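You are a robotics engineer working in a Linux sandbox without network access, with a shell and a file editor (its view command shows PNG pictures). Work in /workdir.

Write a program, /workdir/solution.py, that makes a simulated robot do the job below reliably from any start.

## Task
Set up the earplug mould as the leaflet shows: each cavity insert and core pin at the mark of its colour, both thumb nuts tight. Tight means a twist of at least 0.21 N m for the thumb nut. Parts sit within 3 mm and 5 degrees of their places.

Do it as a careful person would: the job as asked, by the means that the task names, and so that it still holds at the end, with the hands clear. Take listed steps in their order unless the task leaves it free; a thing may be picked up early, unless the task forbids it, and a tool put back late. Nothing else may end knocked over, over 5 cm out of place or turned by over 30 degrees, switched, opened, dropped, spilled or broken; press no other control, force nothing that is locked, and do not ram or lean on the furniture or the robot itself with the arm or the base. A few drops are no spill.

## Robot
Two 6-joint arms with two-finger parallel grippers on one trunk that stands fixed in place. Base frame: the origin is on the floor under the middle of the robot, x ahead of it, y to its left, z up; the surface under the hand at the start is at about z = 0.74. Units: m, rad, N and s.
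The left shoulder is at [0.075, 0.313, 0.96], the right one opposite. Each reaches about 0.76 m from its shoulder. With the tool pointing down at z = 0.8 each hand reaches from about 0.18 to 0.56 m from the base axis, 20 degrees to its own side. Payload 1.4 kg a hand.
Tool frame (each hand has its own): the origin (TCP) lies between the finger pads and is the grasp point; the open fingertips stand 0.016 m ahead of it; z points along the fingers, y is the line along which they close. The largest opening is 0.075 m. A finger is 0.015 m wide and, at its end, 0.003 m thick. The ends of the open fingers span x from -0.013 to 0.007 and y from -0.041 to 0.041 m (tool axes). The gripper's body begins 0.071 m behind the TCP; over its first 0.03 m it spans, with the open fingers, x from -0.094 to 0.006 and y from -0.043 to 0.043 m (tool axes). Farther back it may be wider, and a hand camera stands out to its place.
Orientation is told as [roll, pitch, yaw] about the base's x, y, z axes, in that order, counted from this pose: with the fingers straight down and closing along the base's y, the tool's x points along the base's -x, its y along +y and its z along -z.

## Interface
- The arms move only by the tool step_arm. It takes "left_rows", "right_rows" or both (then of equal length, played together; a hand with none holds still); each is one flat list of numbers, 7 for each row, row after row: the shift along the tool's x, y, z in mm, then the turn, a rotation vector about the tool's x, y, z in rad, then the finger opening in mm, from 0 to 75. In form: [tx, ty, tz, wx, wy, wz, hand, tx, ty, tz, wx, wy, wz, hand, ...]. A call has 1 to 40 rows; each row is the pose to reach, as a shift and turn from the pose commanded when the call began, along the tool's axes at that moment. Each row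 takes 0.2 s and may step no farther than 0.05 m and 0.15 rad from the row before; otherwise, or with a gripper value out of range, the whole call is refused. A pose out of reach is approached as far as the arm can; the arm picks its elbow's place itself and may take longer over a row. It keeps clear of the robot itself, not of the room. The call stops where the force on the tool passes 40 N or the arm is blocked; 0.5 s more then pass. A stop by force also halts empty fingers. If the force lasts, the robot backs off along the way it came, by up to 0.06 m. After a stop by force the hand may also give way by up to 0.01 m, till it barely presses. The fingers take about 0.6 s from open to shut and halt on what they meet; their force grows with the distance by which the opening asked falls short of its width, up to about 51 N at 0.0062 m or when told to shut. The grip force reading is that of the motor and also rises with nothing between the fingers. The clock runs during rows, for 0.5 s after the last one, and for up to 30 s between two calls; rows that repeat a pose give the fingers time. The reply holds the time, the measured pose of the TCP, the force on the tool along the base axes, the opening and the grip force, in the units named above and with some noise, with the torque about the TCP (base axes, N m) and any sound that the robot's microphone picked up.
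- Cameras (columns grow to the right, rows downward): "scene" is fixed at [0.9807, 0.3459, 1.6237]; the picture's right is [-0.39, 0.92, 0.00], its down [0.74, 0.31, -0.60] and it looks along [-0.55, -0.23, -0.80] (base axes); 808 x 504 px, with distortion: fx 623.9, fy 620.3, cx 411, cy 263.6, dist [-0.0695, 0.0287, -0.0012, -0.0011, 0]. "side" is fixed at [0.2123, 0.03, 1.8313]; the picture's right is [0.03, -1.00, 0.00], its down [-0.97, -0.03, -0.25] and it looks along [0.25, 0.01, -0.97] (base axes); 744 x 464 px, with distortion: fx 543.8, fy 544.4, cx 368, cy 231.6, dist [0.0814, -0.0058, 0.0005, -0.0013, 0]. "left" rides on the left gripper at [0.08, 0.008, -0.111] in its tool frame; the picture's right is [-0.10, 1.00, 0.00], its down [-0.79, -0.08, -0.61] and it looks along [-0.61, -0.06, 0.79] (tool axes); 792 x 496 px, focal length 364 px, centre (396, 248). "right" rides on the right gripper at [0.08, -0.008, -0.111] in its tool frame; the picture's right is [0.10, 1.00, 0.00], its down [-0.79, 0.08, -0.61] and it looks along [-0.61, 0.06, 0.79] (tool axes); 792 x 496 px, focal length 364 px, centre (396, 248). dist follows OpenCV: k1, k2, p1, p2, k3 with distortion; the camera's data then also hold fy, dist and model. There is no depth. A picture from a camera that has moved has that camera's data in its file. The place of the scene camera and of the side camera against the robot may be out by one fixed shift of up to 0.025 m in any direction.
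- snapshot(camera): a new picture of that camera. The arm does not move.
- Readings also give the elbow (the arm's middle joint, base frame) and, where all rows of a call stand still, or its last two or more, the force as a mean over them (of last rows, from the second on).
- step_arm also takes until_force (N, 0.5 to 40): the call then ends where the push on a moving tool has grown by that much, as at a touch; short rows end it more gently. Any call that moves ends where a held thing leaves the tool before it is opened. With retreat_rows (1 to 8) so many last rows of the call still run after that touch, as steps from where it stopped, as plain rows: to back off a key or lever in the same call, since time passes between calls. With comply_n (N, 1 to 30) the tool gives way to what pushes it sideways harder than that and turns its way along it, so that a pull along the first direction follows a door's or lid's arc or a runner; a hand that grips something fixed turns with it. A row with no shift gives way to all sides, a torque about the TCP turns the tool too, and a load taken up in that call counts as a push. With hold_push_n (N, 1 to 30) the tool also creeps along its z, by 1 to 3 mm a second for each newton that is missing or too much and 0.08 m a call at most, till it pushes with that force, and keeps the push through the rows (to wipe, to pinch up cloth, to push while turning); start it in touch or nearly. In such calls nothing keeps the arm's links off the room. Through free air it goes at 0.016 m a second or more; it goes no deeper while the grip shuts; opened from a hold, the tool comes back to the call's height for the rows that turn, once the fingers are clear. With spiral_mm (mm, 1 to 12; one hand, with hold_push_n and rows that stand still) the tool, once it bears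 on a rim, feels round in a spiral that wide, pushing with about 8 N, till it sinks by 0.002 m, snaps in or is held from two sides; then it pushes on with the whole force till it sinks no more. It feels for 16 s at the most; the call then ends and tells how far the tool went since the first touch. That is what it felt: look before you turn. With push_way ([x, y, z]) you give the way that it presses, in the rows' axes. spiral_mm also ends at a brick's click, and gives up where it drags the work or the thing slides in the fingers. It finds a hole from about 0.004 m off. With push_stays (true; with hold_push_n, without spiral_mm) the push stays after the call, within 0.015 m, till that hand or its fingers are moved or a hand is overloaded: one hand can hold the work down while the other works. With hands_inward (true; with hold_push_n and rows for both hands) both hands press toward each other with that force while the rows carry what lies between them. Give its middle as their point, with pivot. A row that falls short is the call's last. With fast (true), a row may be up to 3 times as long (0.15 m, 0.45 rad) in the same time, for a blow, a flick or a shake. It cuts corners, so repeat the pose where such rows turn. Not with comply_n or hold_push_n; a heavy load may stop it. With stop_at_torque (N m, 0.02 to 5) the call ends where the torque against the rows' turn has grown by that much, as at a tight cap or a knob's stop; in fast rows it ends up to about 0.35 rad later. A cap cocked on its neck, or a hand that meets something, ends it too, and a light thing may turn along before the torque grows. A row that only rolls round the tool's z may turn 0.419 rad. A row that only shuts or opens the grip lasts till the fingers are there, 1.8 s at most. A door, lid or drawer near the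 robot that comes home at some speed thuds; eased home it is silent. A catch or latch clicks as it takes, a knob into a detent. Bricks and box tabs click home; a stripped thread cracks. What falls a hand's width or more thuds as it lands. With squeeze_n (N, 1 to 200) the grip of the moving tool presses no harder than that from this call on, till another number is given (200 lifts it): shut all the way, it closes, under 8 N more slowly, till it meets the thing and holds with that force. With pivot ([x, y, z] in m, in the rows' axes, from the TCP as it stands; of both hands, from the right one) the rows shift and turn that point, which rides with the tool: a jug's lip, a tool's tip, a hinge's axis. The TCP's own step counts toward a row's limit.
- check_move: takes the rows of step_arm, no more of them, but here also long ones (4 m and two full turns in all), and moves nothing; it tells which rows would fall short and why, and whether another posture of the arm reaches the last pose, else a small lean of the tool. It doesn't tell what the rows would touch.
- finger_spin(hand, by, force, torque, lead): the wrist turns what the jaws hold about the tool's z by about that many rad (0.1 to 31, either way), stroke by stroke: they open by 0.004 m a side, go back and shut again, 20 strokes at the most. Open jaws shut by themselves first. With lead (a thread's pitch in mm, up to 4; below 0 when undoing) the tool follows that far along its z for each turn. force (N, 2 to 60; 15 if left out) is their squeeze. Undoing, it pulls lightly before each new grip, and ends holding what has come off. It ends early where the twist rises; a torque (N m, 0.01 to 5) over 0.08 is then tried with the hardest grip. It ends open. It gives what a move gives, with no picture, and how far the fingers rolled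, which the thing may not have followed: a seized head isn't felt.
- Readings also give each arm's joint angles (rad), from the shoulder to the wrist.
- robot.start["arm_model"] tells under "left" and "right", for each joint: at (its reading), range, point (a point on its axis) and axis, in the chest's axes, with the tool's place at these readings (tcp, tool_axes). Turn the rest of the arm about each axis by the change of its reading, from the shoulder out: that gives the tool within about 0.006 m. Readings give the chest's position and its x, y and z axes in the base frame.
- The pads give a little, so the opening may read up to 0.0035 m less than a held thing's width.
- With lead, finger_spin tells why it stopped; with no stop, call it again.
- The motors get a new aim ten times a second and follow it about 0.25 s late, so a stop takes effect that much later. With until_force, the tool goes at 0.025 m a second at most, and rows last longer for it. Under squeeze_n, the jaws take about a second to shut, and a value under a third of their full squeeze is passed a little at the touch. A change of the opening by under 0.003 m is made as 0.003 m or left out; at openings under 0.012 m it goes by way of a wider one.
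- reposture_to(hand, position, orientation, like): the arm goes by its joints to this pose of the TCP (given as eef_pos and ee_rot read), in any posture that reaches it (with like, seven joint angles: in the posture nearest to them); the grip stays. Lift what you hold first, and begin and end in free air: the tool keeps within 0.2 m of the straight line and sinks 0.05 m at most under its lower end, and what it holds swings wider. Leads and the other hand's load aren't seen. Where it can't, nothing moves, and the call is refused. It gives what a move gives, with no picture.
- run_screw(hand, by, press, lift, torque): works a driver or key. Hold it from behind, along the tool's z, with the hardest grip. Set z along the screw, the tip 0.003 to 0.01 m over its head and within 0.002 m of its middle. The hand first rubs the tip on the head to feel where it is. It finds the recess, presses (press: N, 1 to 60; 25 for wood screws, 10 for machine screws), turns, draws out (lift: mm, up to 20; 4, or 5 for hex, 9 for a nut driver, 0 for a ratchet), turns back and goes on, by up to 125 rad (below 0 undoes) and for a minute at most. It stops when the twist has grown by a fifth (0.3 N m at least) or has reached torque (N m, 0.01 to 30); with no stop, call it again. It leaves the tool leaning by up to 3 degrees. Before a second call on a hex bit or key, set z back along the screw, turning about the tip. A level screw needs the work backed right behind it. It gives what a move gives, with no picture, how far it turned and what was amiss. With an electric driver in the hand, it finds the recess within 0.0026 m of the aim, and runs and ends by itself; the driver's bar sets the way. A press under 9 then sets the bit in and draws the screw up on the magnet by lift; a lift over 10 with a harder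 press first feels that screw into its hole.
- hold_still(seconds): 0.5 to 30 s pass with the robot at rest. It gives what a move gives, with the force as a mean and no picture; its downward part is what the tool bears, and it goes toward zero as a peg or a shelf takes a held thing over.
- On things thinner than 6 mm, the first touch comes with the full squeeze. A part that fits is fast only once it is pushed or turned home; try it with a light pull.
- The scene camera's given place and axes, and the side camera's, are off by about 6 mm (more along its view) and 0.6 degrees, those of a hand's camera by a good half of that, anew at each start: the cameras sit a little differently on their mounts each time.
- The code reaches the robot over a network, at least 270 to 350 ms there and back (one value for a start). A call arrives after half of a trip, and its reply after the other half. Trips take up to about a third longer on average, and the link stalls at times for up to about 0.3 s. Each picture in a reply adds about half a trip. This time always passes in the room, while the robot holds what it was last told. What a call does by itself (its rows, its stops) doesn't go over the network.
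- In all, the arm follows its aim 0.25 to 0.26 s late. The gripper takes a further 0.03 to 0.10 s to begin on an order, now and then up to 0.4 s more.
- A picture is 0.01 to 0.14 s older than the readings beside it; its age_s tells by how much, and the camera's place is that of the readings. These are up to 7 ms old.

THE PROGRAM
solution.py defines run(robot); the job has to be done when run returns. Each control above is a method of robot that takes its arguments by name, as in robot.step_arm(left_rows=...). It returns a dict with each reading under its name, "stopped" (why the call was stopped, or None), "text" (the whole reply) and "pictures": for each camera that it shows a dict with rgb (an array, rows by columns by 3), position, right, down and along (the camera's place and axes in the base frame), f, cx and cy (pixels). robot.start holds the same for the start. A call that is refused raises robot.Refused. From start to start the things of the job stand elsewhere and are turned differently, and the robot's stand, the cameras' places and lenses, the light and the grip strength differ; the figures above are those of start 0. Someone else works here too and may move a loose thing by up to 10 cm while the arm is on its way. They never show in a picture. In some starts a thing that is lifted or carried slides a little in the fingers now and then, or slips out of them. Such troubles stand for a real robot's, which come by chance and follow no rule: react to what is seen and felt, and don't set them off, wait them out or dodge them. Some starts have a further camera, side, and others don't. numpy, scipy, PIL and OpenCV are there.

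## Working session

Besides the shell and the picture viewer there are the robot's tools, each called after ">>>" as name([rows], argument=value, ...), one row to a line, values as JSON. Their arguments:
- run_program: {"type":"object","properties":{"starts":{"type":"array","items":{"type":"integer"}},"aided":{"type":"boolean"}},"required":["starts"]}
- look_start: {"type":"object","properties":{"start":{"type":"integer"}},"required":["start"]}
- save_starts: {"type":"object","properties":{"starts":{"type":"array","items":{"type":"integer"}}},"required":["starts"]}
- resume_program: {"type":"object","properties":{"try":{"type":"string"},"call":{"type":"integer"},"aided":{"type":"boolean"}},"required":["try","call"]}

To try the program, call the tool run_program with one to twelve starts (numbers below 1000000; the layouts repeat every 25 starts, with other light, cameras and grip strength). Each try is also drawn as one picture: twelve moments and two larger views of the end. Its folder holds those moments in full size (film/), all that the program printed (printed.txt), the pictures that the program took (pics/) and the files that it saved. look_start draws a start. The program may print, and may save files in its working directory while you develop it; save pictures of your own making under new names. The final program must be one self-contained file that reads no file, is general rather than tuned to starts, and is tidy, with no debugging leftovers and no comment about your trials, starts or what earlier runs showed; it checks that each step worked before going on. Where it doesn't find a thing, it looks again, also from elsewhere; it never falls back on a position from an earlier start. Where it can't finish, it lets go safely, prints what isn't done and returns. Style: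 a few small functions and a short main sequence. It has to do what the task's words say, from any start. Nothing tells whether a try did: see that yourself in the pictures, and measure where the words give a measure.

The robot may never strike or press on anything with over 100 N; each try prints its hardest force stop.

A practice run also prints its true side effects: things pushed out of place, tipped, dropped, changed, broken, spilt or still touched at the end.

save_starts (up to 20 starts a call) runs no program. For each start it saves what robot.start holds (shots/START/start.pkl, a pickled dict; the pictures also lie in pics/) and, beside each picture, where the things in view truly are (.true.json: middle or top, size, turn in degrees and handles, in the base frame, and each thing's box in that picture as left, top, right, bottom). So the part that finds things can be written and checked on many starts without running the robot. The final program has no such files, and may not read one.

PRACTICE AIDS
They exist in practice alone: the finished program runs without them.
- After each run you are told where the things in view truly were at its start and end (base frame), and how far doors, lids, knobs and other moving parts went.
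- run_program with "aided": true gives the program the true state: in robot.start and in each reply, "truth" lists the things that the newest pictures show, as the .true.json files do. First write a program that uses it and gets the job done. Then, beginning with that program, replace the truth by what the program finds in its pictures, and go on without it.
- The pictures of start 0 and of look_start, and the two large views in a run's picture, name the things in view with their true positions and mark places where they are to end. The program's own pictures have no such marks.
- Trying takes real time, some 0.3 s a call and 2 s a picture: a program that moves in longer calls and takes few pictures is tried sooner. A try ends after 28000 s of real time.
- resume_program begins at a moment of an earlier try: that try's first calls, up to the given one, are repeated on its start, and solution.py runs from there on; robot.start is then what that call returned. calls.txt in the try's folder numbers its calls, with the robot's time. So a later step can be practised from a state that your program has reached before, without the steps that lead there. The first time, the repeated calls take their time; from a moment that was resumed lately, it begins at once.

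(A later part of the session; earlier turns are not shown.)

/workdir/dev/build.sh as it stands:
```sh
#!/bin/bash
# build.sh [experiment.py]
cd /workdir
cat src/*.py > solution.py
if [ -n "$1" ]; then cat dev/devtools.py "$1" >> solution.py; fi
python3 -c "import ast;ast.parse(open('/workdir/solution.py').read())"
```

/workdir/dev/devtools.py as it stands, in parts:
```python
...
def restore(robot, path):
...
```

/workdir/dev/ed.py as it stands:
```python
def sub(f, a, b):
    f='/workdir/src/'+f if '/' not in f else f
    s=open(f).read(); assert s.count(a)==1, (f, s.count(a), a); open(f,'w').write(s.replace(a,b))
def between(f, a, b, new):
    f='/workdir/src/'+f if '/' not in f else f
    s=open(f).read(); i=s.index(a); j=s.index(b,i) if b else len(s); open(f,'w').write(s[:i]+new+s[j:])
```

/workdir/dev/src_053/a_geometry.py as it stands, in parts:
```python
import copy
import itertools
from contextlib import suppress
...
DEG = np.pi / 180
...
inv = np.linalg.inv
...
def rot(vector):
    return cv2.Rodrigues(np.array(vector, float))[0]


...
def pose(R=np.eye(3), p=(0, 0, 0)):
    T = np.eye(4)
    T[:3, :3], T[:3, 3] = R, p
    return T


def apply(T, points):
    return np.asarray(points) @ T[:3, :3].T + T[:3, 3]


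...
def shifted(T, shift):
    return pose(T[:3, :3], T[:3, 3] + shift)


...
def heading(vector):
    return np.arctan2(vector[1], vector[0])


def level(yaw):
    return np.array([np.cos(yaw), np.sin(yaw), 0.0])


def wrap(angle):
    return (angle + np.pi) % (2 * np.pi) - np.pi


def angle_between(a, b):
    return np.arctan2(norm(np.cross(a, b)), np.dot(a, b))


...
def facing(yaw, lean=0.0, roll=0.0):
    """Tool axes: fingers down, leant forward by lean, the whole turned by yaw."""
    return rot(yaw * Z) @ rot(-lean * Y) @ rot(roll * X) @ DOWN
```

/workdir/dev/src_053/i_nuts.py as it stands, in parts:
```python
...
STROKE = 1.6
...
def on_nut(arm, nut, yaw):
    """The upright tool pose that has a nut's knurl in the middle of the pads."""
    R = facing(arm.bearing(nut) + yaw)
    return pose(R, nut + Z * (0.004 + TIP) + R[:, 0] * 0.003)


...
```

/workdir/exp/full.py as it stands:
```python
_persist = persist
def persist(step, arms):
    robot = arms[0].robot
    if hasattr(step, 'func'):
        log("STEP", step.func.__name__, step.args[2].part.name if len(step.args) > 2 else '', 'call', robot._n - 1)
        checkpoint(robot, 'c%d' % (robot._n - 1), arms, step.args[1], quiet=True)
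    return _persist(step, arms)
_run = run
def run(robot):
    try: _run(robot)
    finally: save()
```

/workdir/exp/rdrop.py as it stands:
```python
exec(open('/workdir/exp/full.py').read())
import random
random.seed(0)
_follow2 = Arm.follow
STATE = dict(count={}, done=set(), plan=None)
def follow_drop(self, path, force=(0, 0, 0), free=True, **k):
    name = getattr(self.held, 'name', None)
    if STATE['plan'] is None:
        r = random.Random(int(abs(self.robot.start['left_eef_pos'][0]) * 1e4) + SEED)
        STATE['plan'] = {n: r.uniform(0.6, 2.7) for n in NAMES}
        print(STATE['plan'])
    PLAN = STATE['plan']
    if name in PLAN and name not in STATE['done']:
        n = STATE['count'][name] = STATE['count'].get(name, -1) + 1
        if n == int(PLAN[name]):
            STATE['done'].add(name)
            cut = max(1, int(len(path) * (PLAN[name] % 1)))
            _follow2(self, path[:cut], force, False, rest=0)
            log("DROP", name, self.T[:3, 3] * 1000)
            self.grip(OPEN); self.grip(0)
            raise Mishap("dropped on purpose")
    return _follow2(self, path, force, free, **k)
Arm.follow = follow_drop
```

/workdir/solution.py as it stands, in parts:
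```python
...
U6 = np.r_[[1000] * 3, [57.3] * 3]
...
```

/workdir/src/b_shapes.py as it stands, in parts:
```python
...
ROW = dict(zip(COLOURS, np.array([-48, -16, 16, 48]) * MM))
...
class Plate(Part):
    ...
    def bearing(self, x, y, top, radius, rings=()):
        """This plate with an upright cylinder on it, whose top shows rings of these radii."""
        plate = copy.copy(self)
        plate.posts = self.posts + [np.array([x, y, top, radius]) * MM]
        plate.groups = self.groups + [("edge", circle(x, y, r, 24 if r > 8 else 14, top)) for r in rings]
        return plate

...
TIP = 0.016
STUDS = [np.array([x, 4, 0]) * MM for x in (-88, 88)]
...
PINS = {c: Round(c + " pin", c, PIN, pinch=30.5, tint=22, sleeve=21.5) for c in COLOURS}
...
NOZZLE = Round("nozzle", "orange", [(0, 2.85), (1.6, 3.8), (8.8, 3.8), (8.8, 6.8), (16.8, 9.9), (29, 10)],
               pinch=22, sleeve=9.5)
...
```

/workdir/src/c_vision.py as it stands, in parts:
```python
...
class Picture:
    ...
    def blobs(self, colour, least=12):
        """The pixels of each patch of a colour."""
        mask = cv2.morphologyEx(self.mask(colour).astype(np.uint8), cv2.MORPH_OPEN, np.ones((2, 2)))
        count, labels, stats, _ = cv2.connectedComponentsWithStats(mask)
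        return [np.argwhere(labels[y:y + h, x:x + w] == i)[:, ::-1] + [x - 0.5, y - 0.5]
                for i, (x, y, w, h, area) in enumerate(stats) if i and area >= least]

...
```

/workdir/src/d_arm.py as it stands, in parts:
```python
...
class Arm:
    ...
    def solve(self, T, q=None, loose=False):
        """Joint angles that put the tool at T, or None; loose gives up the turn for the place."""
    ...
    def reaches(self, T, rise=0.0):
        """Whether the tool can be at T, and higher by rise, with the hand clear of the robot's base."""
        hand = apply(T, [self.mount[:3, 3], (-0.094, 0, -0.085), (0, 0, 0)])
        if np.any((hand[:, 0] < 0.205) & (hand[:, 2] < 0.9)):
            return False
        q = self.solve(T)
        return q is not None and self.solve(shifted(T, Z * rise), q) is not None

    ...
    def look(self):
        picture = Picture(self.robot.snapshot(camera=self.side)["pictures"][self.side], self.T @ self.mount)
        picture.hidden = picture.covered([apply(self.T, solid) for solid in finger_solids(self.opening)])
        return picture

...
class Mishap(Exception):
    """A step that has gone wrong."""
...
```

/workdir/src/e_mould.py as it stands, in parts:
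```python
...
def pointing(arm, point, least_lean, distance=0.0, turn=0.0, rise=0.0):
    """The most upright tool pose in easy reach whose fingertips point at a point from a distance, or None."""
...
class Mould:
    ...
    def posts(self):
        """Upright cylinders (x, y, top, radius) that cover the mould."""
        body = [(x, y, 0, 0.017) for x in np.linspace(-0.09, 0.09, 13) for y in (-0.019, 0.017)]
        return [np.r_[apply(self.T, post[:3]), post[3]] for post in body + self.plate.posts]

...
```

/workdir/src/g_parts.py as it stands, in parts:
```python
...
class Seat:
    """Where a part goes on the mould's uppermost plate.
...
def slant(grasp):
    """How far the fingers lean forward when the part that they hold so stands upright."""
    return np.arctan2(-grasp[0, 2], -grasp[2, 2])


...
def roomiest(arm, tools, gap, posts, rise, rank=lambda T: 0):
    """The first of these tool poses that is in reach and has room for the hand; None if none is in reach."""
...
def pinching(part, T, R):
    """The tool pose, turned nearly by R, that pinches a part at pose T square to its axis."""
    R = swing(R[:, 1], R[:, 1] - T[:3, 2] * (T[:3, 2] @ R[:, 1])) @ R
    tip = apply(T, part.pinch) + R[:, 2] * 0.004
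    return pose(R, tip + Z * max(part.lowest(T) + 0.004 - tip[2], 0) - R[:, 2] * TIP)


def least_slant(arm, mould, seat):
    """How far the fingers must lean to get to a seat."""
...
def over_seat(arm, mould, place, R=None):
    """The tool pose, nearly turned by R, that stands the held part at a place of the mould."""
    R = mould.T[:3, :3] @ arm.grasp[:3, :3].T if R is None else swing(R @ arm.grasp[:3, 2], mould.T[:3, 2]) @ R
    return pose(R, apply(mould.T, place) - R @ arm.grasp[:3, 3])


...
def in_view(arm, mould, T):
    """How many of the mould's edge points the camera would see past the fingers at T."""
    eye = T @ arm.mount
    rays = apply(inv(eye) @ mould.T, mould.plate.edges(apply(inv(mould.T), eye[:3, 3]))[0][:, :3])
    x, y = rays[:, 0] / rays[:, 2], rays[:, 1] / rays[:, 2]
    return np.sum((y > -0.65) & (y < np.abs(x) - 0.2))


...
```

```bash
cd /workdir; cat > /tmp/r1.py <<'EOF'
exec(open('/workdir/dev/lib.py').read())
exec(open('/workdir/dev/devtools.py').read().split('def checkpoint')[1].join(['def checkpoint','']))
arms,mould=restore(None,'runs/055_start123/c883.pkl')
arm=arms[1]; seat=Seat(NOZZLE,(0,0.017,-0.0088),0.0088,lean=25)
tip=apply(mould.T, seat.place + seat.part.pinch - Z * 0.004); print(tip, arm.points[0], arm.low, arm.high)
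point=tip+0.015*level(arm.bearing(tip)); outward=arm.bearing(point)
for lean in range(15,50,5):
    R=facing(outward,lean*DEG); T=pose(R,point-R[:,2]*TIP)
    out=[]
    for TT in shifted(T,0.015*level(outward)),T, shifted(T,-0.015*level(outward)):
        hand = apply(TT, [arm.mount[:3, 3], (-0.094, 0, -0.085), (0, 0, 0)])
        q=arm.solve(TT); q2=None if q is None else arm.solve(shifted(TT,Z*0.07),q)
        out.append((hand[:,0].min().round(3), None if q is None else q.round(2), q2 is not None))
    print(lean,out)
EOF
python3 /tmp/r1.py; sed -n 205,222p runs/055_start123/log.txt | cut -c1-200; grep -n -B12 -A3 TROUBLE runs/055_start104/log.txt | cut -c1-200
```

```text
[ 0.279 -0.065  0.8  ] [ 0.06  -0.3    0.919] [-2.583 -1.536  0.035 -1.536  0.035 -2.059] [3.019 2.059 3.054 1.536 3.107 2.059]
15 [(np.float64(0.224), array([ 0.82,  0.38,  2.04,  0.4 ,  1.56, -0.01]), True), (np.float64(0.214), array([ 0.82,  0.33,  2.11,  0.38,  1.56, -0.01]), True), (np.float64(0.204), array([ 0.82,  0.29,  2.17,  0.36,  1.56, -0.01]), True)]
20 [(np.float64(0.219), array([ 0.82,  0.32,  2.14,  0.27,  1.56, -0.01]), True), (np.float64(0.208), array([ 0.82,  0.27,  2.21,  0.25,  1.56, -0.01]), True), (np.float64(0.198), array([ 0.83,  0.22,  2.28,  0.24,  1.56, -0.01]), True)]
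25 [(np.float64(0.214), array([ 0.82,  0.26,  2.25,  0.13,  1.56, -0.01]), True), (np.float64(0.203), array([ 0.83,  0.21,  2.31,  0.12,  1.56, -0.01]), True), (np.float64(0.193), array([ 0.83,  0.16,  2.38,  0.1 ,  1.56, -0.01]), True)]
30 [(np.float64(0.209), array([ 0.83,  0.21,  2.35, -0.01,  1.56, -0.01]), True), (np.float64(0.199), array([ 0.83,  0.16,  2.42, -0.02,  1.56, -0.01]), True), (np.float64(0.189), array([ 0.83,  0.11,  2.48, -0.03,  1.57, -0.01]), True)]
35 [(np.float64(0.205), array([ 0.83,  0.17,  2.45, -0.16,  1.57, -0.01]), True), (np.float64(0.195), array([ 0.83,  0.13,  2.51, -0.17,  1.57, -0.01]), True), (np.float64(0.185), array([ 0.83,  0.08,  2.57, -0.18,  1.57, -0.01]), True)]
40 [(np.float64(0.202), array([ 0.83,  0.15,  2.55, -0.31,  1.57, -0.01]), True), (np.float64(0.192), array([ 0.83,  0.1 ,  2.61, -0.33,  1.57, -0.01]), True), (np.float64(0.182), array([ 0.83,  0.05,  2.67, -0.33,  1.57, -0.01]), True)]
45 [(np.float64(0.2), array([ 0.83,  0.14,  2.64, -0.49,  1.57, -0.02]), True), (np.float64(0.19), array([ 0.83,  0.09,  2.7 , -0.5 ,  1.57, -0.01]), True), (np.float64(0.18), None, False)]
[79]    down -0.12284258917419702 -0.45485058232806397
[80]    held [-0.01  0.03 -0.04  0.   -0.07 -0.  ] 0.98
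[80]    track [-0.13  0.13 -0.56  0.   -0.08 -0.05] 0.91 128
[80]   at [-0.09 -0.01  0.15]
[81]    track [ 0.33 -0.82  0.93 -0.07  0.02 -0.03] 0.92 212
[81]  seated [0.84 1.83]
[81] STEP fit_lid lid call 248
[82]    learn 11 1.2 [-0.13 -0.07 -1.16  0.43  0.33 -0.58] [-0.06  1.04  3.74 47.    8.23 22.43]
[83] lid [ 607.22 -164.17  764.15] -88.75283818506863 [-0.04  0.03  1.  ] [ 5.98  9.99 -0.52]
[84]   near lid [ 607.89 -159.37  764.8 ] [0.01 0.01 1.  ] 0.97
[85]   near lid [ 609.67 -158.26  762.95] [0.02 0.03 1.  ] 0.47
[85]   gripped 0.0563
[86]    loose 0.26 0.87
[86]    held [ 0.98  2.49 -0.43 -0.37  0.84  1.6 ] 0.87
[86] TROUBLE a pose is out of reach
[87]    loose 0.69 0.68
[87]    loose 0.69 0.69
[87]    held [ 0.03 -0.01 -0.13 -0.12  0.2   0.11] 0.69
15-[16]    learn 6 1.1 [-1.07  0.18 -0.    1.13 -2.27 -0.85] [ -0.05  -6.05   0.79  27.49 -22.56 -16.96]
16-[17]    narrow 0.17 0.97
17-[17]    track [-1.83  3.98  0.08 -0.02  0.16  0.52] 0.97 308
18-[17] collar 0.0205
19-[17]   tow [-6.21  0.35  0.  ] [-1.8  -1.56 -0.  ] -3.752826261269826
20-[17]   tow [-6.8  -0.24  0.  ] [-4.56 -4.5  -0.  ] -3.752825833866935
21-[17]   tow [-7.62 -1.3   0.  ] [-6.27 -8.19 -0.  ] -3.654884529488589
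22-[17]   tow [-9.14 -2.42  0.  ] [-11.68  -8.56  -0.  ] -4.011273589571207
23-[17]   tow [-10.67  -3.32   0.  ] [-11.82  -6.95  -0.  ] -4.189186922138988
24-[17]   tow [-11.53  -3.85   0.  ] [-6.63 -4.11 -0.  ] -4.8761166917873355
25-[17]   tow [-12.57  -4.01   0.  ] [-7.94 -1.17 -0.  ] -4.997029818827214
26-[17] STOP fell short 0.0205 [ 0.31 -0.01  0.79] ["right hand out of reach, approached as far as the arm canrow 1 (row 1: the arm would meet the robot's body; short by 0.006 m and 0.017 rad)"]
27:[17] TROUBLE the right arm fell short
28-[17] lane 0.032375617437937404
29-[18]    learn 7 1.2 [ 1.19 -2.31 -0.85  0.1  -1.22  1.03] [ -0.06  -5.36   1.45  27.28 -28.58 -30.12]
30-[19]    track [-0.71  1.12  0.12  0.17  0.37 -0.06] 0.89 212
```

```bash
cd /workdir; python3 dev/moved.py 045 046 048 053 055
```

```text
045_start36 [] drops 2
045_start39 [('nozzle', 25)] drops 0
045_start40 [] drops 0
045_start41 [] drops 1
045_start42 [('lid', 26), ('thumb nut', 42), ('thumb nut', 45), ('nozzle', 43)] drops 0
045_start43 [('green insert', 46), ('thumb nut', 25), ('nozzle', 27)] drops 0
046_start44 [] drops 0
046_start45 [('blue insert', 45)] drops 0
046_start46 [] drops 0
046_start54 [('green insert', 55)] drops 1
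046_start67 [] drops 0
048_start47 [('thumb nut', 27)] drops 0
048_start48 [] drops 0
048_start49 [] drops 0
048_start50 [('green insert', 48), ('nozzle', 22)] drops 0
048_start51 [] drops 0
048_start52 [('red insert', 23), ('purple insert', 24), ('green pin', 24)] drops 0
048_start53 [] drops 0
048_start55 [] drops 1
048_start56 [] drops 0
048_start57 [('green insert', 62)] drops 0
053_start62 [] drops 0
053_start63 [] drops 0
053_start64 [('purple insert', 66), ('lid', 23), ('nozzle', 24)] drops 0
053_start65 [('green insert', 23), ('blue insert', 33), ('red insert', 25), ('blue pin', 26), ('purple pin', 23)] drops 0
053_start66 [('thumb nut', 54)] drops 0
053_start68 [] drops 0
053_start69 [] drops 0
053_start70 [('thumb nut', 74)] drops 0
055_start104 [] drops 0
055_start108 [] drops 0
055_start109 [] drops 0
055_start112 [] drops 0
055_start115 [] drops 0
055_start117 [] drops 0
055_start122 [] drops 0
055_start123 [] drops 0
```

```bash
cd /workdir; cat > /tmp/e3.py <<'EOF'
exec(open('/workdir/dev/ed.py').read())
between('g_parts.py','    T = pointing(arm, tip + 0.015 * level(arm.bearing(tip)), seat.lean, rise=0.07)','def plan_grip','''    for turn in (0, -0.9 * arm.sign):
        T = pointing(arm, tip + 0.015 * level(arm.bearing(tip)), seat.lean, turn=turn, rise=0.07)
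        if T is not None:
            return angle_between(T[:3, 2], -Z)
    raise Mishap(f"the place of the {seat.part.name} is out of reach")


''')
EOF
python3 /tmp/e3.py
cat > dev/reachmap.py <<'EOF'
exec(open('/workdir/dev/lib.py').read())
exec(open('/workdir/dev/devtools.py').read().split('def checkpoint')[1].join(['def checkpoint','']))
arms,mould=restore(None,'runs/055_start123/c883.pkl')
def ok(arm,seat,sl):
    try: least_slant(arm,mould,seat)
    except Mishap: return 'L'
    part=seat.part; R=facing(0,sl*DEG); T=pose(); arm.held=part; arm.grasp=inv(pinching(part,pose(p=Z),R))@pose(p=Z)
    place, height = seat.place + Z * seat.rest, seat.entry - seat.rest + 0.02
    outward = arm.bearing(apply(mould.T, place))
    axes = [facing(outward + turn * DEG, slant(arm.grasp)) for turn in range(-100, 101, 10)]
    tools = sorted((over_seat(arm, mould, place, R) for R in axes), key=lambda T: (20 * abs(wrap(heading(-T[:3, 0]) - outward)) - min(in_view(arm, mould, T), 130)))
    T = roomiest(arm, tools, arm.held.width + 0.007, mould.posts(), height + 0.03)
    return 'A' if T is None else '%d'%round(wrap(heading(-T[:3,0])-outward)/DEG)
for yaw in (95,-85):
  for y in (-0.06,0.0):
    for x in (0.24,0.255,0.27,0.285,0.3):
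        mould.T=pose(rot(yaw*DEG*Z),(x,y,mould.z))
        out=[ok(arms[1],Seat(NOZZLE,(0,0.017,-0.0088),0.0088,lean=25),s) for s in (25,40)]
        out+=[ok(arms[0],Seat(PINS[c],(ROW[c],-0.006,-0.022),0.021,lean=25),s) for c in ('green','purple') for s in (25,40)]
        out+=[[arms[1].reaches(on_nut(arms[1],apply(mould.T,stud*X),a)) for a in (STROKE,0.8,0,-0.8,-STROKE)].count(True) for stud in STUDS]
        print(yaw,y,x,out)
EOF
python3 dev/reachmap.py
```

```text
95 -0.06 0.24 ['70', '70', '-20', '-20', '-50', '-40', 4, 3]
95 -0.06 0.255 ['80', '70', '-20', '-20', '-50', '-40', 5, 4]
95 -0.06 0.27 ['80', '80', '-20', '-20', '-50', '-50', 5, 4]
95 -0.06 0.285 ['80', '80', '-20', '-20', '-60', '-50', 5, 4]
95 -0.06 0.3 ['10', '80', '-30', '-20', '-60', '-50', 5, 5]
95 0.0 0.24 ['70', '70', '-20', '-20', '-60', '-50', 4, 3]
95 0.0 0.255 ['70', '70', '-30', '-20', '-60', '-50', 4, 4]
95 0.0 0.27 ['70', '70', '-30', '-30', '-60', '-50', 5, 4]
95 0.0 0.285 ['70', '70', '-30', '-30', '-60', '-50', 5, 4]
95 0.0 0.3 ['10', '10', '-30', '-30', '10', '0', 5, 5]
-85 -0.06 0.24 ['80', '80', '-60', '-60', '-10', '-10', 3, 4]
-85 -0.06 0.255 ['80', '80', '-70', '-60', '0', '-10', 4, 5]
-85 -0.06 0.27 ['-100', '80', '-70', '-60', '0', '0', 4, 5]
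-85 -0.06 0.285 ['80', '20', '-70', '-70', '0', '0', 4, 5]
-85 -0.06 0.3 ['90', '20', '10', '0', '0', '0', 5, 5]
-85 0.0 0.24 ['70', '70', '-70', '-60', '-10', '-20', 3, 4]
-85 0.0 0.255 ['10', '10', '-70', '-70', '-10', '-10', 4, 4]
-85 0.0 0.27 ['80', '10', '-70', '-70', '0', '-10', 4, 5]
-85 0.0 0.285 ['10', '80', '-80', '-10', '0', '0', 4, 5]
-85 0.0 0.3 ['80', '10', '0', '-10', '0', '0', 5, 5]
```

```bash
cd /workdir; cat dev/mkdrop.sh; cat dev/mkr.sh; ls exp; cat exp/drop*.py | head -80
```

```text
#!/bin/bash
# mkdrop.sh "PLAN" [checkpoint first_step last_step]
cd /workdir
{ cat exp/full.py; sed "1d; s/__PLAN__/$1/" exp/drop.py
if [ -n "$2" ]; then cat <<EOT
def run(robot):
    try:
        arms, mould = restore(robot, '/workdir/runs/$2.pkl')
        for name, step in list(steps(arms, mould))[$3:$4 + 1]:
            print(name, persist(step, arms))
    finally: save()
EOT
fi; } > /tmp/drop_exp.py
dev/build.sh /tmp/drop_exp.py
#!/bin/bash
# mkr.sh "NAMES" SEED [last step]
cd /workdir
{ cat exp/full.py; echo "NAMES, SEED = $1, $2"; sed 1d exp/rdrop.py | sed "s/print(STATE\['plan'\])/log(STATE['plan'])/"
if [ -n "$3" ]; then echo "_steps = steps"; echo "steps = lambda a, m: list(_steps(a, m))[:$3 + 1]"; fi; } > /tmp/drop_exp.py
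dev/build.sh /tmp/drop_exp.py
drop.py
e1.py
e10.py
e11.py
e12.py
e13.py
e14.py
e15.py
e16.py
e2.py
e3.py
e4.py
e5.py
e6.py
e7.py
e8.py
e9.py
full.py
rdrop.py
tow.py
exec(open('/workdir/exp/full.py').read())
# deliberate drops, to practise the recovery: the fingers open for a moment during a carry
PLAN = __PLAN__
_follow2 = Arm.follow
STATE = dict(count={}, done=set())
def follow_drop(self, path, force=(0, 0, 0), free=True, **k):
    name = getattr(self.held, 'name', None)
    if name in PLAN and name not in STATE['done']:
        n = STATE['count'][name] = STATE['count'].get(name, -1) + 1
        if n == int(PLAN[name]):
            STATE['done'].add(name)
            cut = max(1, int(len(path) * (PLAN[name] % 1)))
            _follow2(self, path[:cut], force, False, rest=0)
            log("DROP", name, self.T[:3, 3] * 1000)
            self.grip(OPEN); self.grip(0)
            raise Mishap("dropped on purpose")
    return _follow2(self, path, force, free, **k)
Arm.follow = follow_drop
```

```bash
cd /workdir; dev/mkdrop.sh "{}" 055_start123/c883 14 14; tail -8 solution.py
```

```text
    return _follow2(self, path, force, free, **k)
Arm.follow = follow_drop
def run(robot):
    try:
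        arms, mould = restore(robot, '/workdir/runs/055_start123/c883.pkl')
        for name, step in list(steps(arms, mould))[14:14 + 1]:
            print(name, persist(step, arms))
    finally: save()
```

>>> resume_program(try="055_start123", call=883)

```text
start 123: the program ran to its end; ended at 1881 s after 43 calls; force stops 0; side effects: none; picture: runs/056_start123/film.png
truly, at the start (base frame, m): mould bolster middle [0.54, 0.124, 0.773], turned 7.0 degrees; cavity insert middle [0.502, 0.281, 0.758], turned -88.0 degrees; core pin middle [0.623, 0.269, 0.764], turned -88.0 degrees; cavity insert middle [0.499, 0.377, 0.758], turned -88.0 degrees; core pin middle [0.578, 0.267, 0.764], turned -88.0 degrees; cavity insert middle [0.504, 0.233, 0.758], turned -88.0 degrees; core pin middle [0.62, 0.349, 0.764], turned -88.0 degrees; cavity insert middle [0.501, 0.329, 0.758], turned -88.0 degrees; core pin middle [0.575, 0.347, 0.764], turned -88.0 degrees; mould lid plate middle [0.617, -0.159, 0.761], turned -87.0 degrees; filling nozzle middle [0.517, -0.165, 0.76], turned -87.0 degrees; thumb nut middle [0.514, -0.105, 0.752], turned -87.0 degrees; thumb nut middle [0.528, -0.251, 0.752], turned -15.0 degrees; insert tray middle [0.557, 0.307, 0.754], turned -88.0 degrees; plate tray middle [0.567, -0.162, 0.748], turned -87.0 degrees
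truly, at the end (base frame, m): mould bolster middle [0.308, -0.061, 0.773], turned 95.0 degrees; cavity insert middle [0.314, -0.109, 0.768], turned -95.0 degrees; core pin middle [0.315, -0.109, 0.788], turned 168.0 degrees; cavity insert middle [0.311, -0.077, 0.768], turned -168.0 degrees; core pin middle [0.312, -0.077, 0.788], turned -151.0 degrees; cavity insert middle [0.309, -0.045, 0.768], turned -134.0 degrees; core pin middle [0.309, -0.045, 0.788], turned 141.0 degrees; cavity insert middle [0.306, -0.013, 0.768], turned 165.0 degrees; core pin middle [0.307, -0.014, 0.788], turned -176.0 degrees; mould lid plate middle [0.304, -0.062, 0.787], turned 95.0 degrees; filling nozzle middle [0.288, -0.063, 0.798], turned 23.0 degrees; thumb nut middle [0.297, 0.026, 0.8], turned -87.0 degrees; thumb nut middle [0.311, -0.149, 0.8], turned -1.0 degrees; plate tray middle [0.568, -0.162, 0.748], turned -87.0 degrees; insert tray middle [0.557, 0.307, 0.754], turned -88.0 degrees
nozzle True
```

```bash
cd /workdir; cat > dev/final.py <<'EOF'
"""Build the final solution.py from src/*.py without the development logs."""
import ast, glob, re, sys
text = ''.join(open(f).read() for f in sorted(glob.glob('/workdir/src/*.py')))
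lines = [l for l in text.split('\n') if not re.match(r'\s*(if tool is not None: )?log\(', l)]
text = '\n'.join(lines)
tree = ast.parse(text)
assert not re.search(r'\blog\b|U6', text)
for i, l in enumerate(lines, 1):
    if len(l) > 120: print('long', i, len(l))
    if l != l.rstrip(): print('trailing', i)
names = [n.id for n in ast.walk(tree) if isinstance(n, ast.Name) and isinstance(n.ctx, ast.Load)]
attrs = [n.attr for n in ast.walk(tree) if isinstance(n, ast.Attribute) and isinstance(n.ctx, ast.Load)]
for n in ast.walk(tree):
    if isinstance(n, (ast.FunctionDef, ast.ClassDef)) and n.name not in names + attrs and not n.name.startswith('__'): print('unused def', n.name)
    if isinstance(n, ast.Attribute) and isinstance(n.ctx, ast.Store) and n.attr not in attrs: print('unused attr', n.attr)
    if isinstance(n, ast.FunctionDef):
        used = {m.id for m in ast.walk(n) if isinstance(m, ast.Name) and isinstance(m.ctx, ast.Load)}
        for v in {m.id for m in ast.walk(n) if isinstance(m, ast.Name) and isinstance(m.ctx, ast.Store)} | {a.arg for a in n.args.args}:
            if v not in used and v not in ('_', 'self'): print('unused local', n.name, v)
for n in tree.body:
    if isinstance(n, ast.Assign):
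        for m in ast.walk(n):
            if isinstance(m, ast.Name) and isinstance(m.ctx, ast.Store) and m.id not in names: print('unused const', m.id)
open(sys.argv[1] if len(sys.argv) > 1 else '/workdir/solution.py', 'w').write(text)
print(len(lines), 'lines')
EOF
python3 dev/final.py /tmp/final.py
```

```text
unused local sunk depth
unused local blobs count
1671 lines
```

```bash
cd /workdir; cat > /tmp/e4.py <<'EOF'
exec(open('/workdir/dev/ed.py').read())
sub('c_vision.py','count, labels, stats, _ =','_, labels, stats, _ =')
sub('a_geometry.py','import copy\n','''"""Set up the earplug mould in the leaflet's order: inserts, lid, thumb nuts, core pins, nozzle.

Everything is found with the hand cameras, by fitting the known shapes of the parts to the edges in a picture.
The same sights correct the arms' kinematics. The bolster is first drawn to where both arms get at it. Each part
is checked in a picture once it is set in, and a step that goes wrong is tried again from a fresh look.
"""
import copy
''')
EOF
python3 /tmp/e4.py; dev/build.sh exp/full.py; cp -r src dev/src_057
```

```text
(no output)
```

>>> run_program(starts=[100,101,102,103,105,106,107,110,111,113])

```text
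start 100: the program ran to its end; ended at 1837 s after 925 calls; force stops 0; side effects: none; picture: runs/057_start100/film.png
truly, at the start (base frame, m): mould bolster middle [0.492, 0.081, 0.773], turned -145.0 degrees; cavity insert middle [0.457, 0.294, 0.758], turned -96.0 degrees; core pin middle [0.575, 0.266, 0.764], turned -96.0 degrees; cavity insert middle [0.467, 0.389, 0.758], turned -96.0 degrees; core pin middle [0.53, 0.271, 0.764], turned -96.0 degrees; cavity insert middle [0.452, 0.246, 0.758], turned -96.0 degrees; core pin middle [0.583, 0.346, 0.764], turned -96.0 degrees; cavity insert middle [0.462, 0.342, 0.758], turned -96.0 degrees; core pin middle [0.538, 0.35, 0.764], turned -96.0 degrees; mould lid plate middle [0.566, -0.146, 0.761], turned -92.0 degrees; filling nozzle middle [0.466, -0.143, 0.76], turned -92.0 degrees; thumb nut middle [0.468, -0.083, 0.752], turned -92.0 degrees; thumb nut middle [0.463, -0.23, 0.752], turned -58.0 degrees; plate tray middle [0.516, -0.144, 0.748], turned -92.0 degrees; insert tray middle [0.514, 0.312, 0.754], turned -96.0 degrees
truly, at the end (base frame, m): mould bolster middle [0.274, -0.048, 0.773], turned -87.0 degrees; cavity insert middle [0.27, 0.0, 0.768], turned -178.0 degrees; core pin middle [0.27, -0.001, 0.788], turned -165.0 degrees; cavity insert middle [0.271, -0.032, 0.768], turned -165.0 degrees; core pin middle [0.271, -0.032, 0.788], turned 179.0 degrees; cavity insert middle [0.273, -0.064, 0.768], turned 172.0 degrees; core pin middle [0.273, -0.064, 0.788], turned -171.0 degrees; cavity insert middle [0.274, -0.096, 0.768], turned -164.0 degrees; core pin middle [0.275, -0.096, 0.788], turned -173.0 degrees; mould lid plate middle [0.278, -0.048, 0.787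], turned -87.0 degrees; filling nozzle middle [0.295, -0.047, 0.798], turned -9.0 degrees; thumb nut middle [0.282, -0.136, 0.8], turned -110.0 degrees; thumb nut middle [0.273, 0.04, 0.8], turned -58.0 degrees; insert tray middle [0.514, 0.312, 0.754], turned -96.0 degrees; plate tray middle [0.516, -0.144, 0.748], turned -92.0 degrees
thumb nut tight: the wrist reads 0.47 N m
thumb nut tight: the wrist reads 0.49 N m
the mould is set up

start 101: the program ran to its end; ended at 1893 s after 939 calls; force stops 0; side effects: none; picture: runs/057_start101/film.png
truly, at the start (base frame, m): mould bolster middle [0.47, -0.013, 0.773], turned 40.0 degrees; cavity insert middle [0.459, 0.212, 0.758], turned -86.0 degrees; core pin middle [0.58, 0.204, 0.764], turned -86.0 degrees; cavity insert middle [0.453, 0.308, 0.758], turned -86.0 degrees; core pin middle [0.535, 0.201, 0.764], turned -86.0 degrees; cavity insert middle [0.462, 0.165, 0.758], turned -86.0 degrees; core pin middle [0.575, 0.284, 0.764], turned -86.0 degrees; cavity insert middle [0.456, 0.26, 0.758], turned -86.0 degrees; core pin middle [0.53, 0.281, 0.764], turned -86.0 degrees; mould lid plate middle [0.569, -0.244, 0.761], turned -91.0 degrees; filling nozzle middle [0.469, -0.242, 0.76], turned -91.0 degrees; thumb nut middle [0.47, -0.182, 0.752], turned -91.0 degrees; thumb nut middle [0.443, -0.333, 0.752], turned 15.0 degrees; plate tray middle [0.519, -0.243, 0.748], turned -91.0 degrees; insert tray middle [0.513, 0.24, 0.754], turned -86.0 degrees
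truly, at the end (base frame, m): mould bolster middle [0.304, -0.002, 0.773], turned 92.0 degrees; cavity insert middle [0.308, -0.05, 0.768], turned -29.0 degrees; core pin middle [0.307, -0.05, 0.788], turned -130.0 degrees; cavity insert middle [0.307, -0.018, 0.768], turned -160.0 degrees; core pin middle [0.307, -0.018, 0.788], turned -137.0 degrees; cavity insert middle [0.306, 0.014, 0.768], turned -177.0 degrees; core pin middle [0.305, 0.013, 0.788], turned -43.0 degrees; cavity insert middle [0.305, 0.046, 0.768], turned 163.0 degrees; core pin middle [0.305, 0.045, 0.788], turned -168.0 degrees; mould lid plate middle [0.3, -0.003, 0.787], turned 92.0 degrees; filling nozzle middle [0.284, -0.003, 0.798], turned -39.0 degrees; thumb nut middle [0.303, -0.09, 0.8], turned -111.0 degrees; thumb nut middle [0.298, 0.086, 0.8], turned 28.0 degrees; insert tray middle [0.513, 0.24, 0.754], turned -86.0 degrees; plate tray middle [0.518, -0.239, 0.748], turned -92.0 degrees
trouble: the right arm stopped in row 3 (right hand): the arm was blocked; the commanded pose is now the measured one
thumb nut tight: the wrist reads 0.56 N m
thumb nut tight: the wrist reads 0.48 N m
the mould is set up

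start 102: the program ran to its end; ended at 2234 s after 1077 calls; force stops 0; side effects: none; picture: runs/057_start102/film.png
truly, at the start (base frame, m): mould bolster middle [0.542, -0.019, 0.773], turned -12.0 degrees; cavity insert middle [0.448, 0.207, 0.758], turned -92.0 degrees; core pin middle [0.568, 0.186, 0.764], turned -92.0 degrees; cavity insert middle [0.452, 0.303, 0.758], turned -92.0 degrees; core pin middle [0.523, 0.188, 0.764], turned -92.0 degrees; cavity insert middle [0.446, 0.159, 0.758], turned -92.0 degrees; core pin middle [0.571, 0.266, 0.764], turned -92.0 degrees; cavity insert middle [0.45, 0.255, 0.758], turned -92.0 degrees; core pin middle [0.526, 0.268, 0.764], turned -92.0 degrees; mould lid plate middle [0.568, -0.242, 0.761], turned -91.0 degrees; filling nozzle middle [0.468, -0.24, 0.76], turned -91.0 degrees; thumb nut middle [0.47, -0.179, 0.752], turned -91.0 degrees; thumb nut middle [0.479, -0.36, 0.75], turned -159.0 degrees; plate tray middle [0.518, -0.24, 0.748], turned -91.0 degrees; insert tray middle [0.504, 0.229, 0.754], turned -92.0 degrees
truly, at the end (base frame, m): mould bolster middle [0.296, -0.052, 0.773], turned 98.0 degrees; cavity insert middle [0.305, -0.1, 0.768], turned -46.0 degrees; core pin middle [0.305, -0.099, 0.788], turned -177.0 degrees; cavity insert middle [0.301, -0.068, 0.768], turned -148.0 degrees; core pin middle [0.3, -0.068, 0.788], turned -144.0 degrees; cavity insert middle [0.296, -0.036, 0.768], turned -137.0 degrees; core pin middle [0.297, -0.036, 0.788], turned 139.0 degrees; cavity insert middle [0.292, -0.005, 0.768], turned -167.0 degrees; core pin middle [0.292, -0.004, 0.788], turned -179.0 degrees; mould lid plate middle [0.293, -0.052, 0.787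], turned 98.0 degrees; filling nozzle middle [0.276, -0.054, 0.798], turned 36.0 degrees; thumb nut middle [0.304, -0.14, 0.8], turned -98.0 degrees; thumb nut middle [0.281, 0.035, 0.8], turned -126.0 degrees; plate tray middle [0.518, -0.24, 0.748], turned -91.0 degrees; insert tray middle [0.504, 0.229, 0.754], turned -92.0 degrees
trouble: the lid does not go down over the studs
thumb nut tight: the wrist reads 0.46 N m
thumb nut tight: the wrist reads 0.46 N m
the mould is set up

start 103: the program ran to its end; ended at 1814 s after 927 calls; force stops 0; side effects: none; picture: runs/057_start103/film.png
truly, at the start (base frame, m): mould bolster middle [0.462, -0.029, 0.773], turned -126.0 degrees; cavity insert middle [0.46, 0.216, 0.758], turned -95.0 degrees; core pin middle [0.578, 0.19, 0.764], turned -95.0 degrees; cavity insert middle [0.467, 0.312, 0.758], turned -95.0 degrees; core pin middle [0.533, 0.194, 0.764], turned -95.0 degrees; cavity insert middle [0.456, 0.168, 0.758], turned -95.0 degrees; core pin middle [0.584, 0.27, 0.764], turned -95.0 degrees; cavity insert middle [0.464, 0.264, 0.758], turned -95.0 degrees; core pin middle [0.54, 0.274, 0.764], turned -95.0 degrees; mould lid plate middle [0.57, -0.265, 0.761], turned -90.0 degrees; filling nozzle middle [0.47, -0.265, 0.76], turned -90.0 degrees; thumb nut middle [0.47, -0.205, 0.752], turned -90.0 degrees; thumb nut middle [0.317, -0.31, 0.748], turned -39.0 degrees; plate tray middle [0.52, -0.265, 0.748], turned -90.0 degrees; insert tray middle [0.516, 0.235, 0.754], turned -95.0 degrees
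truly, at the end (base frame, m): mould bolster middle [0.296, -0.009, 0.773], turned -93.0 degrees; cavity insert middle [0.297, 0.039, 0.768], turned -120.0 degrees; core pin middle [0.297, 0.039, 0.788], turned 141.0 degrees; cavity insert middle [0.295, 0.007, 0.768], turned 130.0 degrees; core pin middle [0.296, 0.007, 0.788], turned 136.0 degrees; cavity insert middle [0.294, -0.025, 0.768], turned 178.0 degrees; core pin middle [0.294, -0.025, 0.788], turned 112.0 degrees; cavity insert middle [0.292, -0.057, 0.768], turned -159.0 degrees; core pin middle [0.292, -0.057, 0.788], turned 129.0 degrees; mould lid plate middle [0.301, -0.01, 0.787], turned -93.0 degrees; filling nozzle middle [0.318, -0.01, 0.798], turned -35.0 degrees; thumb nut middle [0.305, 0.078, 0.8], turned -100.0 degrees; thumb nut middle [0.296, -0.097, 0.8], turned -22.0 degrees; insert tray middle [0.516, 0.236, 0.754], turned -95.0 degrees; plate tray middle [0.52, -0.265, 0.748], turned -90.0 degrees
trouble: the right arm stopped in row 2 (right hand): the arm was blocked; the commanded pose is now the measured one
thumb nut tight: the wrist reads 0.48 N m
thumb nut tight: the wrist reads 0.56 N m
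the mould is set up

start 105: the program ran to its end; ended at 1892 s after 957 calls; force stops 0; side effects: none; picture: runs/057_start105/film.png
truly, at the start (base frame, m): mould bolster middle [0.499, -0.023, 0.773], turned 4.0 degrees; cavity insert middle [0.464, 0.183, 0.758], turned -89.0 degrees; core pin middle [0.584, 0.17, 0.764], turned -89.0 degrees; cavity insert middle [0.461, 0.278, 0.758], turned -89.0 degrees; core pin middle [0.539, 0.168, 0.764], turned -89.0 degrees; cavity insert middle [0.465, 0.135, 0.758], turned -89.0 degrees; core pin middle [0.582, 0.249, 0.764], turned -89.0 degrees; cavity insert middle [0.462, 0.231, 0.758], turned -89.0 degrees; core pin middle [0.537, 0.248, 0.764], turned -89.0 degrees; mould lid plate middle [0.556, -0.252, 0.761], turned -80.0 degrees; filling nozzle middle [0.457, -0.269, 0.76], turned -80.0 degrees; thumb nut middle [0.447, -0.21, 0.752], turned -80.0 degrees; thumb nut middle [0.468, -0.328, 0.752], turned -80.0 degrees; plate tray middle [0.507, -0.26, 0.748], turned -80.0 degrees; insert tray middle [0.518, 0.208, 0.754], turned -89.0 degrees
truly, at the end (base frame, m): mould bolster middle [0.288, -0.023, 0.773], turned 89.0 degrees; cavity insert middle [0.289, -0.071, 0.768], turned -113.0 degrees; core pin middle [0.29, -0.071, 0.788], turned -144.0 degrees; cavity insert middle [0.29, -0.039, 0.768], turned -172.0 degrees; core pin middle [0.291, -0.039, 0.788], turned -150.0 degrees; cavity insert middle [0.29, -0.007, 0.768], turned -160.0 degrees; core pin middle [0.291, -0.007, 0.788], turned 128.0 degrees; cavity insert middle [0.291, 0.025, 0.768], turned -159.0 degrees; core pin middle [0.291, 0.025, 0.788], turned -172.0 degrees; mould lid plate middle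 [0.285, -0.023, 0.787], turned 89.0 degrees; filling nozzle middle [0.268, -0.022, 0.798], turned -2.0 degrees; thumb nut middle [0.286, 0.065, 0.8], turned -78.0 degrees; thumb nut middle [0.282, -0.111, 0.8], turned -84.0 degrees; plate tray middle [0.507, -0.26, 0.748], turned -80.0 degrees; insert tray middle [0.518, 0.208, 0.754], turned -89.0 degrees
trouble: the left arm stopped in row 8 (left hand): the held thing left the tool; the commanded pose is now the measured one
thumb nut tight: the wrist reads 0.49 N m
thumb nut tight: the wrist reads 0.44 N m
the mould is set up

start 106: the program ran to its end; ended at 1848 s after 937 calls; force stops 0; side effects: none; picture: runs/057_start106/film.png
truly, at the start (base frame, m): mould bolster middle [0.49, -0.007, 0.773], turned 172.0 degrees; cavity insert middle [0.454, 0.19, 0.758], turned -79.0 degrees; core pin middle [0.575, 0.198, 0.764], turned -79.0 degrees; cavity insert middle [0.435, 0.284, 0.758], turned -79.0 degrees; core pin middle [0.53, 0.189, 0.764], turned -79.0 degrees; cavity insert middle [0.463, 0.143, 0.758], turned -79.0 degrees; core pin middle [0.559, 0.276, 0.764], turned -79.0 degrees; cavity insert middle [0.444, 0.237, 0.758], turned -79.0 degrees; core pin middle [0.515, 0.268, 0.764], turned -79.0 degrees; mould lid plate middle [0.561, -0.252, 0.761], turned -85.0 degrees; filling nozzle middle [0.461, -0.26, 0.76], turned -85.0 degrees; thumb nut middle [0.456, -0.2, 0.752], turned -85.0 degrees; thumb nut middle [0.466, -0.32, 0.752], turned -85.0 degrees; plate tray middle [0.511, -0.256, 0.748], turned -85.0 degrees; insert tray middle [0.503, 0.224, 0.754], turned -79.0 degrees
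truly, at the end (base frame, m): mould bolster middle [0.308, -0.031, 0.773], turned 92.0 degrees; cavity insert middle [0.312, -0.079, 0.768], turned -131.0 degrees; core pin middle [0.313, -0.079, 0.788], turned 165.0 degrees; cavity insert middle [0.311, -0.047, 0.768], turned -151.0 degrees; core pin middle [0.311, -0.047, 0.788], turned 169.0 degrees; cavity insert middle [0.31, -0.015, 0.768], turned -120.0 degrees; core pin middle [0.31, -0.015, 0.788], turned -28.0 degrees; cavity insert middle [0.309, 0.017, 0.768], turned -141.0 degrees; core pin middle [0.309, 0.017, 0.788], turned 136.0 degrees; mould lid plate middle [0.305, -0.032, 0.787], turned 92.0 degrees; filling nozzle middle [0.287, -0.032, 0.798], turned -31.0 degrees; thumb nut middle [0.301, 0.057, 0.8], turned -76.0 degrees; thumb nut middle [0.307, -0.119, 0.8], turned -92.0 degrees; plate tray middle [0.511, -0.256, 0.748], turned -85.0 degrees; insert tray middle [0.503, 0.224, 0.754], turned -79.0 degrees
trouble: the left arm stopped in row 14 (left hand): the held thing left the tool; the commanded pose is now the measured one
thumb nut tight: the wrist reads 0.46 N m
thumb nut tight: the wrist reads 0.46 N m
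the mould is set up

start 107: the program ran to its end; ended at 1674 s after 856 calls; force stops 0; side effects: none; picture: runs/057_start107/film.png
truly, at the start (base frame, m): mould bolster middle [0.462, -0.018, 0.773], turned -76.0 degrees; cavity insert middle [0.467, 0.197, 0.758], turned -88.0 degrees; core pin middle [0.587, 0.186, 0.764], turned -88.0 degrees; cavity insert middle [0.463, 0.293, 0.758], turned -88.0 degrees; core pin middle [0.542, 0.184, 0.764], turned -88.0 degrees; cavity insert middle [0.469, 0.149, 0.758], turned -88.0 degrees; core pin middle [0.584, 0.266, 0.764], turned -88.0 degrees; cavity insert middle [0.465, 0.245, 0.758], turned -88.0 degrees; core pin middle [0.539, 0.264, 0.764], turned -88.0 degrees; mould lid plate middle [0.554, -0.256, 0.761], turned -90.0 degrees; filling nozzle middle [0.454, -0.255, 0.76], turned -90.0 degrees; thumb nut middle [0.454, -0.195, 0.752], turned -90.0 degrees; thumb nut middle [0.456, -0.415, 0.748], turned -38.0 degrees; plate tray middle [0.504, -0.255, 0.748], turned -90.0 degrees; insert tray middle [0.521, 0.223, 0.754], turned -88.0 degrees
truly, at the end (base frame, m): mould bolster middle [0.363, -0.02, 0.773], turned -32.0 degrees; cavity insert middle [0.321, 0.004, 0.768], turned 167.0 degrees; core pin middle [0.321, 0.003, 0.788], turned -24.0 degrees; cavity insert middle [0.348, -0.013, 0.768], turned -154.0 degrees; core pin middle [0.348, -0.014, 0.788], turned -114.0 degrees; cavity insert middle [0.375, -0.03, 0.768], turned -104.0 degrees; core pin middle [0.376, -0.031, 0.788], turned 141.0 degrees; cavity insert middle [0.402, -0.047, 0.768], turned -85.0 degrees; core pin middle [0.403, -0.047, 0.788], turned -128.0 degrees; mould lid plate middle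 [0.365, -0.017, 0.787], turned -32.0 degrees; filling nozzle middle [0.374, -0.002, 0.798], turned -45.0 degrees; thumb nut middle [0.29, 0.03, 0.8], turned -88.0 degrees; thumb nut middle [0.44, -0.062, 0.8], turned -12.0 degrees; plate tray middle [0.504, -0.255, 0.748], turned -90.0 degrees; insert tray middle [0.521, 0.223, 0.754], turned -88.0 degrees
thumb nut tight: the wrist reads 0.51 N m
thumb nut tight: the wrist reads 0.46 N m
the mould is set up

start 110: the program ran to its end; ended at 1926 s after 949 calls; force stops 0; side effects: none; picture: runs/057_start110/film.png
truly, at the start (base frame, m): mould bolster middle [0.504, 0.021, 0.773], turned 151.0 degrees; cavity insert middle [0.46, 0.234, 0.758], turned -93.0 degrees; core pin middle [0.579, 0.211, 0.764], turned -93.0 degrees; cavity insert middle [0.466, 0.33, 0.758], turned -93.0 degrees; core pin middle [0.534, 0.214, 0.764], turned -93.0 degrees; cavity insert middle [0.457, 0.186, 0.758], turned -93.0 degrees; core pin middle [0.583, 0.291, 0.764], turned -93.0 degrees; cavity insert middle [0.463, 0.282, 0.758], turned -93.0 degrees; core pin middle [0.539, 0.294, 0.764], turned -93.0 degrees; mould lid plate middle [0.564, -0.215, 0.761], turned -95.0 degrees; filling nozzle middle [0.464, -0.207, 0.76], turned -95.0 degrees; thumb nut middle [0.469, -0.147, 0.752], turned -95.0 degrees; thumb nut middle [0.459, -0.266, 0.752], turned -95.0 degrees; plate tray middle [0.514, -0.211, 0.748], turned -95.0 degrees; insert tray middle [0.516, 0.255, 0.754], turned -93.0 degrees
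truly, at the end (base frame, m): mould bolster middle [0.302, -0.061, 0.773], turned 101.0 degrees; cavity insert middle [0.313, -0.108, 0.768], turned 116.0 degrees; core pin middle [0.313, -0.108, 0.788], turned 169.0 degrees; cavity insert middle [0.307, -0.076, 0.768], turned -145.0 degrees; core pin middle [0.307, -0.076, 0.788], turned -179.0 degrees; cavity insert middle [0.301, -0.045, 0.768], turned -122.0 degrees; core pin middle [0.301, -0.045, 0.788], turned -167.0 degrees; cavity insert middle [0.295, -0.013, 0.768], turned 166.0 degrees; core pin middle [0.295, -0.014, 0.788], turned -166.0 degrees; mould lid plate middle [0.298, -0.062, 0.787], turned 101.0 degrees; filling nozzle middle [0.281, -0.065, 0.798], turned 29.0 degrees; thumb nut middle [0.315, -0.148, 0.8], turned -121.0 degrees; thumb nut middle [0.281, 0.025, 0.8], turned -136.0 degrees; insert tray middle [0.516, 0.255, 0.754], turned -93.0 degrees; plate tray middle [0.514, -0.211, 0.748], turned -95.0 degrees
thumb nut tight: the wrist reads 0.48 N m
thumb nut tight: the wrist reads 0.45 N m
the mould is set up

start 111: the program ran to its end; ended at 1867 s after 949 calls; force stops 0; side effects: none; picture: runs/057_start111/film.png
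truly, at the start (base frame, m): mould bolster middle [0.56, 0.091, 0.773], turned -174.0 degrees; cavity insert middle [0.453, 0.268, 0.758], turned -91.0 degrees; core pin middle [0.572, 0.25, 0.764], turned -91.0 degrees; cavity insert middle [0.455, 0.364, 0.758], turned -91.0 degrees; core pin middle [0.527, 0.251, 0.764], turned -91.0 degrees; cavity insert middle [0.452, 0.221, 0.758], turned -91.0 degrees; core pin middle [0.574, 0.33, 0.764], turned -91.0 degrees; cavity insert middle [0.454, 0.316, 0.758], turned -91.0 degrees; core pin middle [0.529, 0.331, 0.764], turned -91.0 degrees; mould lid plate middle [0.55, -0.217, 0.761], turned -94.0 degrees; filling nozzle middle [0.45, -0.21, 0.76], turned -94.0 degrees; thumb nut middle [0.454, -0.15, 0.752], turned -94.0 degrees; thumb nut middle [0.421, -0.255, 0.752], turned -155.0 degrees; plate tray middle [0.5, -0.213, 0.748], turned -94.0 degrees; insert tray middle [0.508, 0.291, 0.754], turned -91.0 degrees
truly, at the end (base frame, m): mould bolster middle [0.302, -0.047, 0.773], turned -82.0 degrees; cavity insert middle [0.294, 0.0, 0.768], turned 118.0 degrees; core pin middle [0.294, 0.0, 0.788], turned -179.0 degrees; cavity insert middle [0.298, -0.031, 0.768], turned -176.0 degrees; core pin middle [0.299, -0.032, 0.788], turned -169.0 degrees; cavity insert middle [0.303, -0.063, 0.768], turned -126.0 degrees; core pin middle [0.303, -0.063, 0.788], turned 158.0 degrees; cavity insert middle [0.307, -0.095, 0.768], turned -152.0 degrees; core pin middle [0.307, -0.095, 0.788], turned -155.0 degrees; mould lid plate middle [0.306, -0.046, 0.787], turned -82.0 degrees; filling nozzle middle [0.324, -0.044, 0.798], turned -91.0 degrees; thumb nut middle [0.295, 0.041, 0.8], turned -99.0 degrees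; thumb nut middle [0.318, -0.134, 0.8], turned -163.0 degrees; insert tray middle [0.508, 0.291, 0.754], turned -91.0 degrees; plate tray middle [0.5, -0.213, 0.748], turned -94.0 degrees
thumb nut tight: the wrist reads 0.46 N m
thumb nut tight: the wrist reads 0.45 N m
the mould is set up

start 113: the program ran to its end; ended at 1731 s after 894 calls; force stops 0; side effects: none; picture: runs/057_start113/film.png
truly, at the start (base frame, m): mould bolster middle [0.53, -0.05, 0.773], turned 165.0 degrees; cavity insert middle [0.455, 0.142, 0.758], turned -96.0 degrees; core pin middle [0.573, 0.114, 0.764], turned -96.0 degrees; cavity insert middle [0.464, 0.238, 0.758], turned -96.0 degrees; core pin middle [0.528, 0.119, 0.764], turned -96.0 degrees; cavity insert middle [0.45, 0.094, 0.758], turned -96.0 degrees; core pin middle [0.58, 0.194, 0.764], turned -96.0 degrees; cavity insert middle [0.459, 0.19, 0.758], turned -96.0 degrees; core pin middle [0.536, 0.198, 0.764], turned -96.0 degrees; mould lid plate middle [0.563, -0.311, 0.761], turned -86.0 degrees; filling nozzle middle [0.463, -0.317, 0.76], turned -86.0 degrees; thumb nut middle [0.459, -0.257, 0.752], turned -86.0 degrees; thumb nut middle [0.484, -0.436, 0.75], turned 123.0 degrees; plate tray middle [0.513, -0.314, 0.748], turned -86.0 degrees; insert tray middle [0.512, 0.161, 0.754], turned -96.0 degrees; leaflet middle [0.772, -0.142, 0.873], turned -88.0 degrees
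truly, at the end (base frame, m): mould bolster middle [0.389, -0.025, 0.773], turned 154.0 degrees; cavity insert middle [0.433, -0.045, 0.768], turned -148.0 degrees; core pin middle [0.434, -0.045, 0.788], turned -70.0 degrees; cavity insert middle [0.405, -0.031, 0.768], turned -121.0 degrees; core pin middle [0.405, -0.031, 0.788], turned 161.0 degrees; cavity insert middle [0.376, -0.017, 0.768], turned -64.0 degrees; core pin middle [0.376, -0.017, 0.788], turned -98.0 degrees; cavity insert middle [0.347, -0.003, 0.768], turned -107.0 degrees; core pin middle [0.348, -0.002, 0.788], turned -178.0 degrees; mould lid plate middle [0.388, -0.029, 0.787], turned 154.0 degrees; filling nozzle middle [0.38, -0.045, 0.798], turned -35.0 degrees; thumb nut middle [0.466, -0.068, 0.8], turned -87.0 degrees; thumb nut middle [0.309, 0.01, 0.8], turned 170.0 degrees; plate tray middle [0.513, -0.314, 0.748], turned -86.0 degrees; insert tray middle [0.512, 0.16, 0.754], turned -96.0 degrees
thumb nut tight: the wrist reads 0.46 N m
thumb nut tight: the wrist reads 0.48 N m
the mould is set up
```

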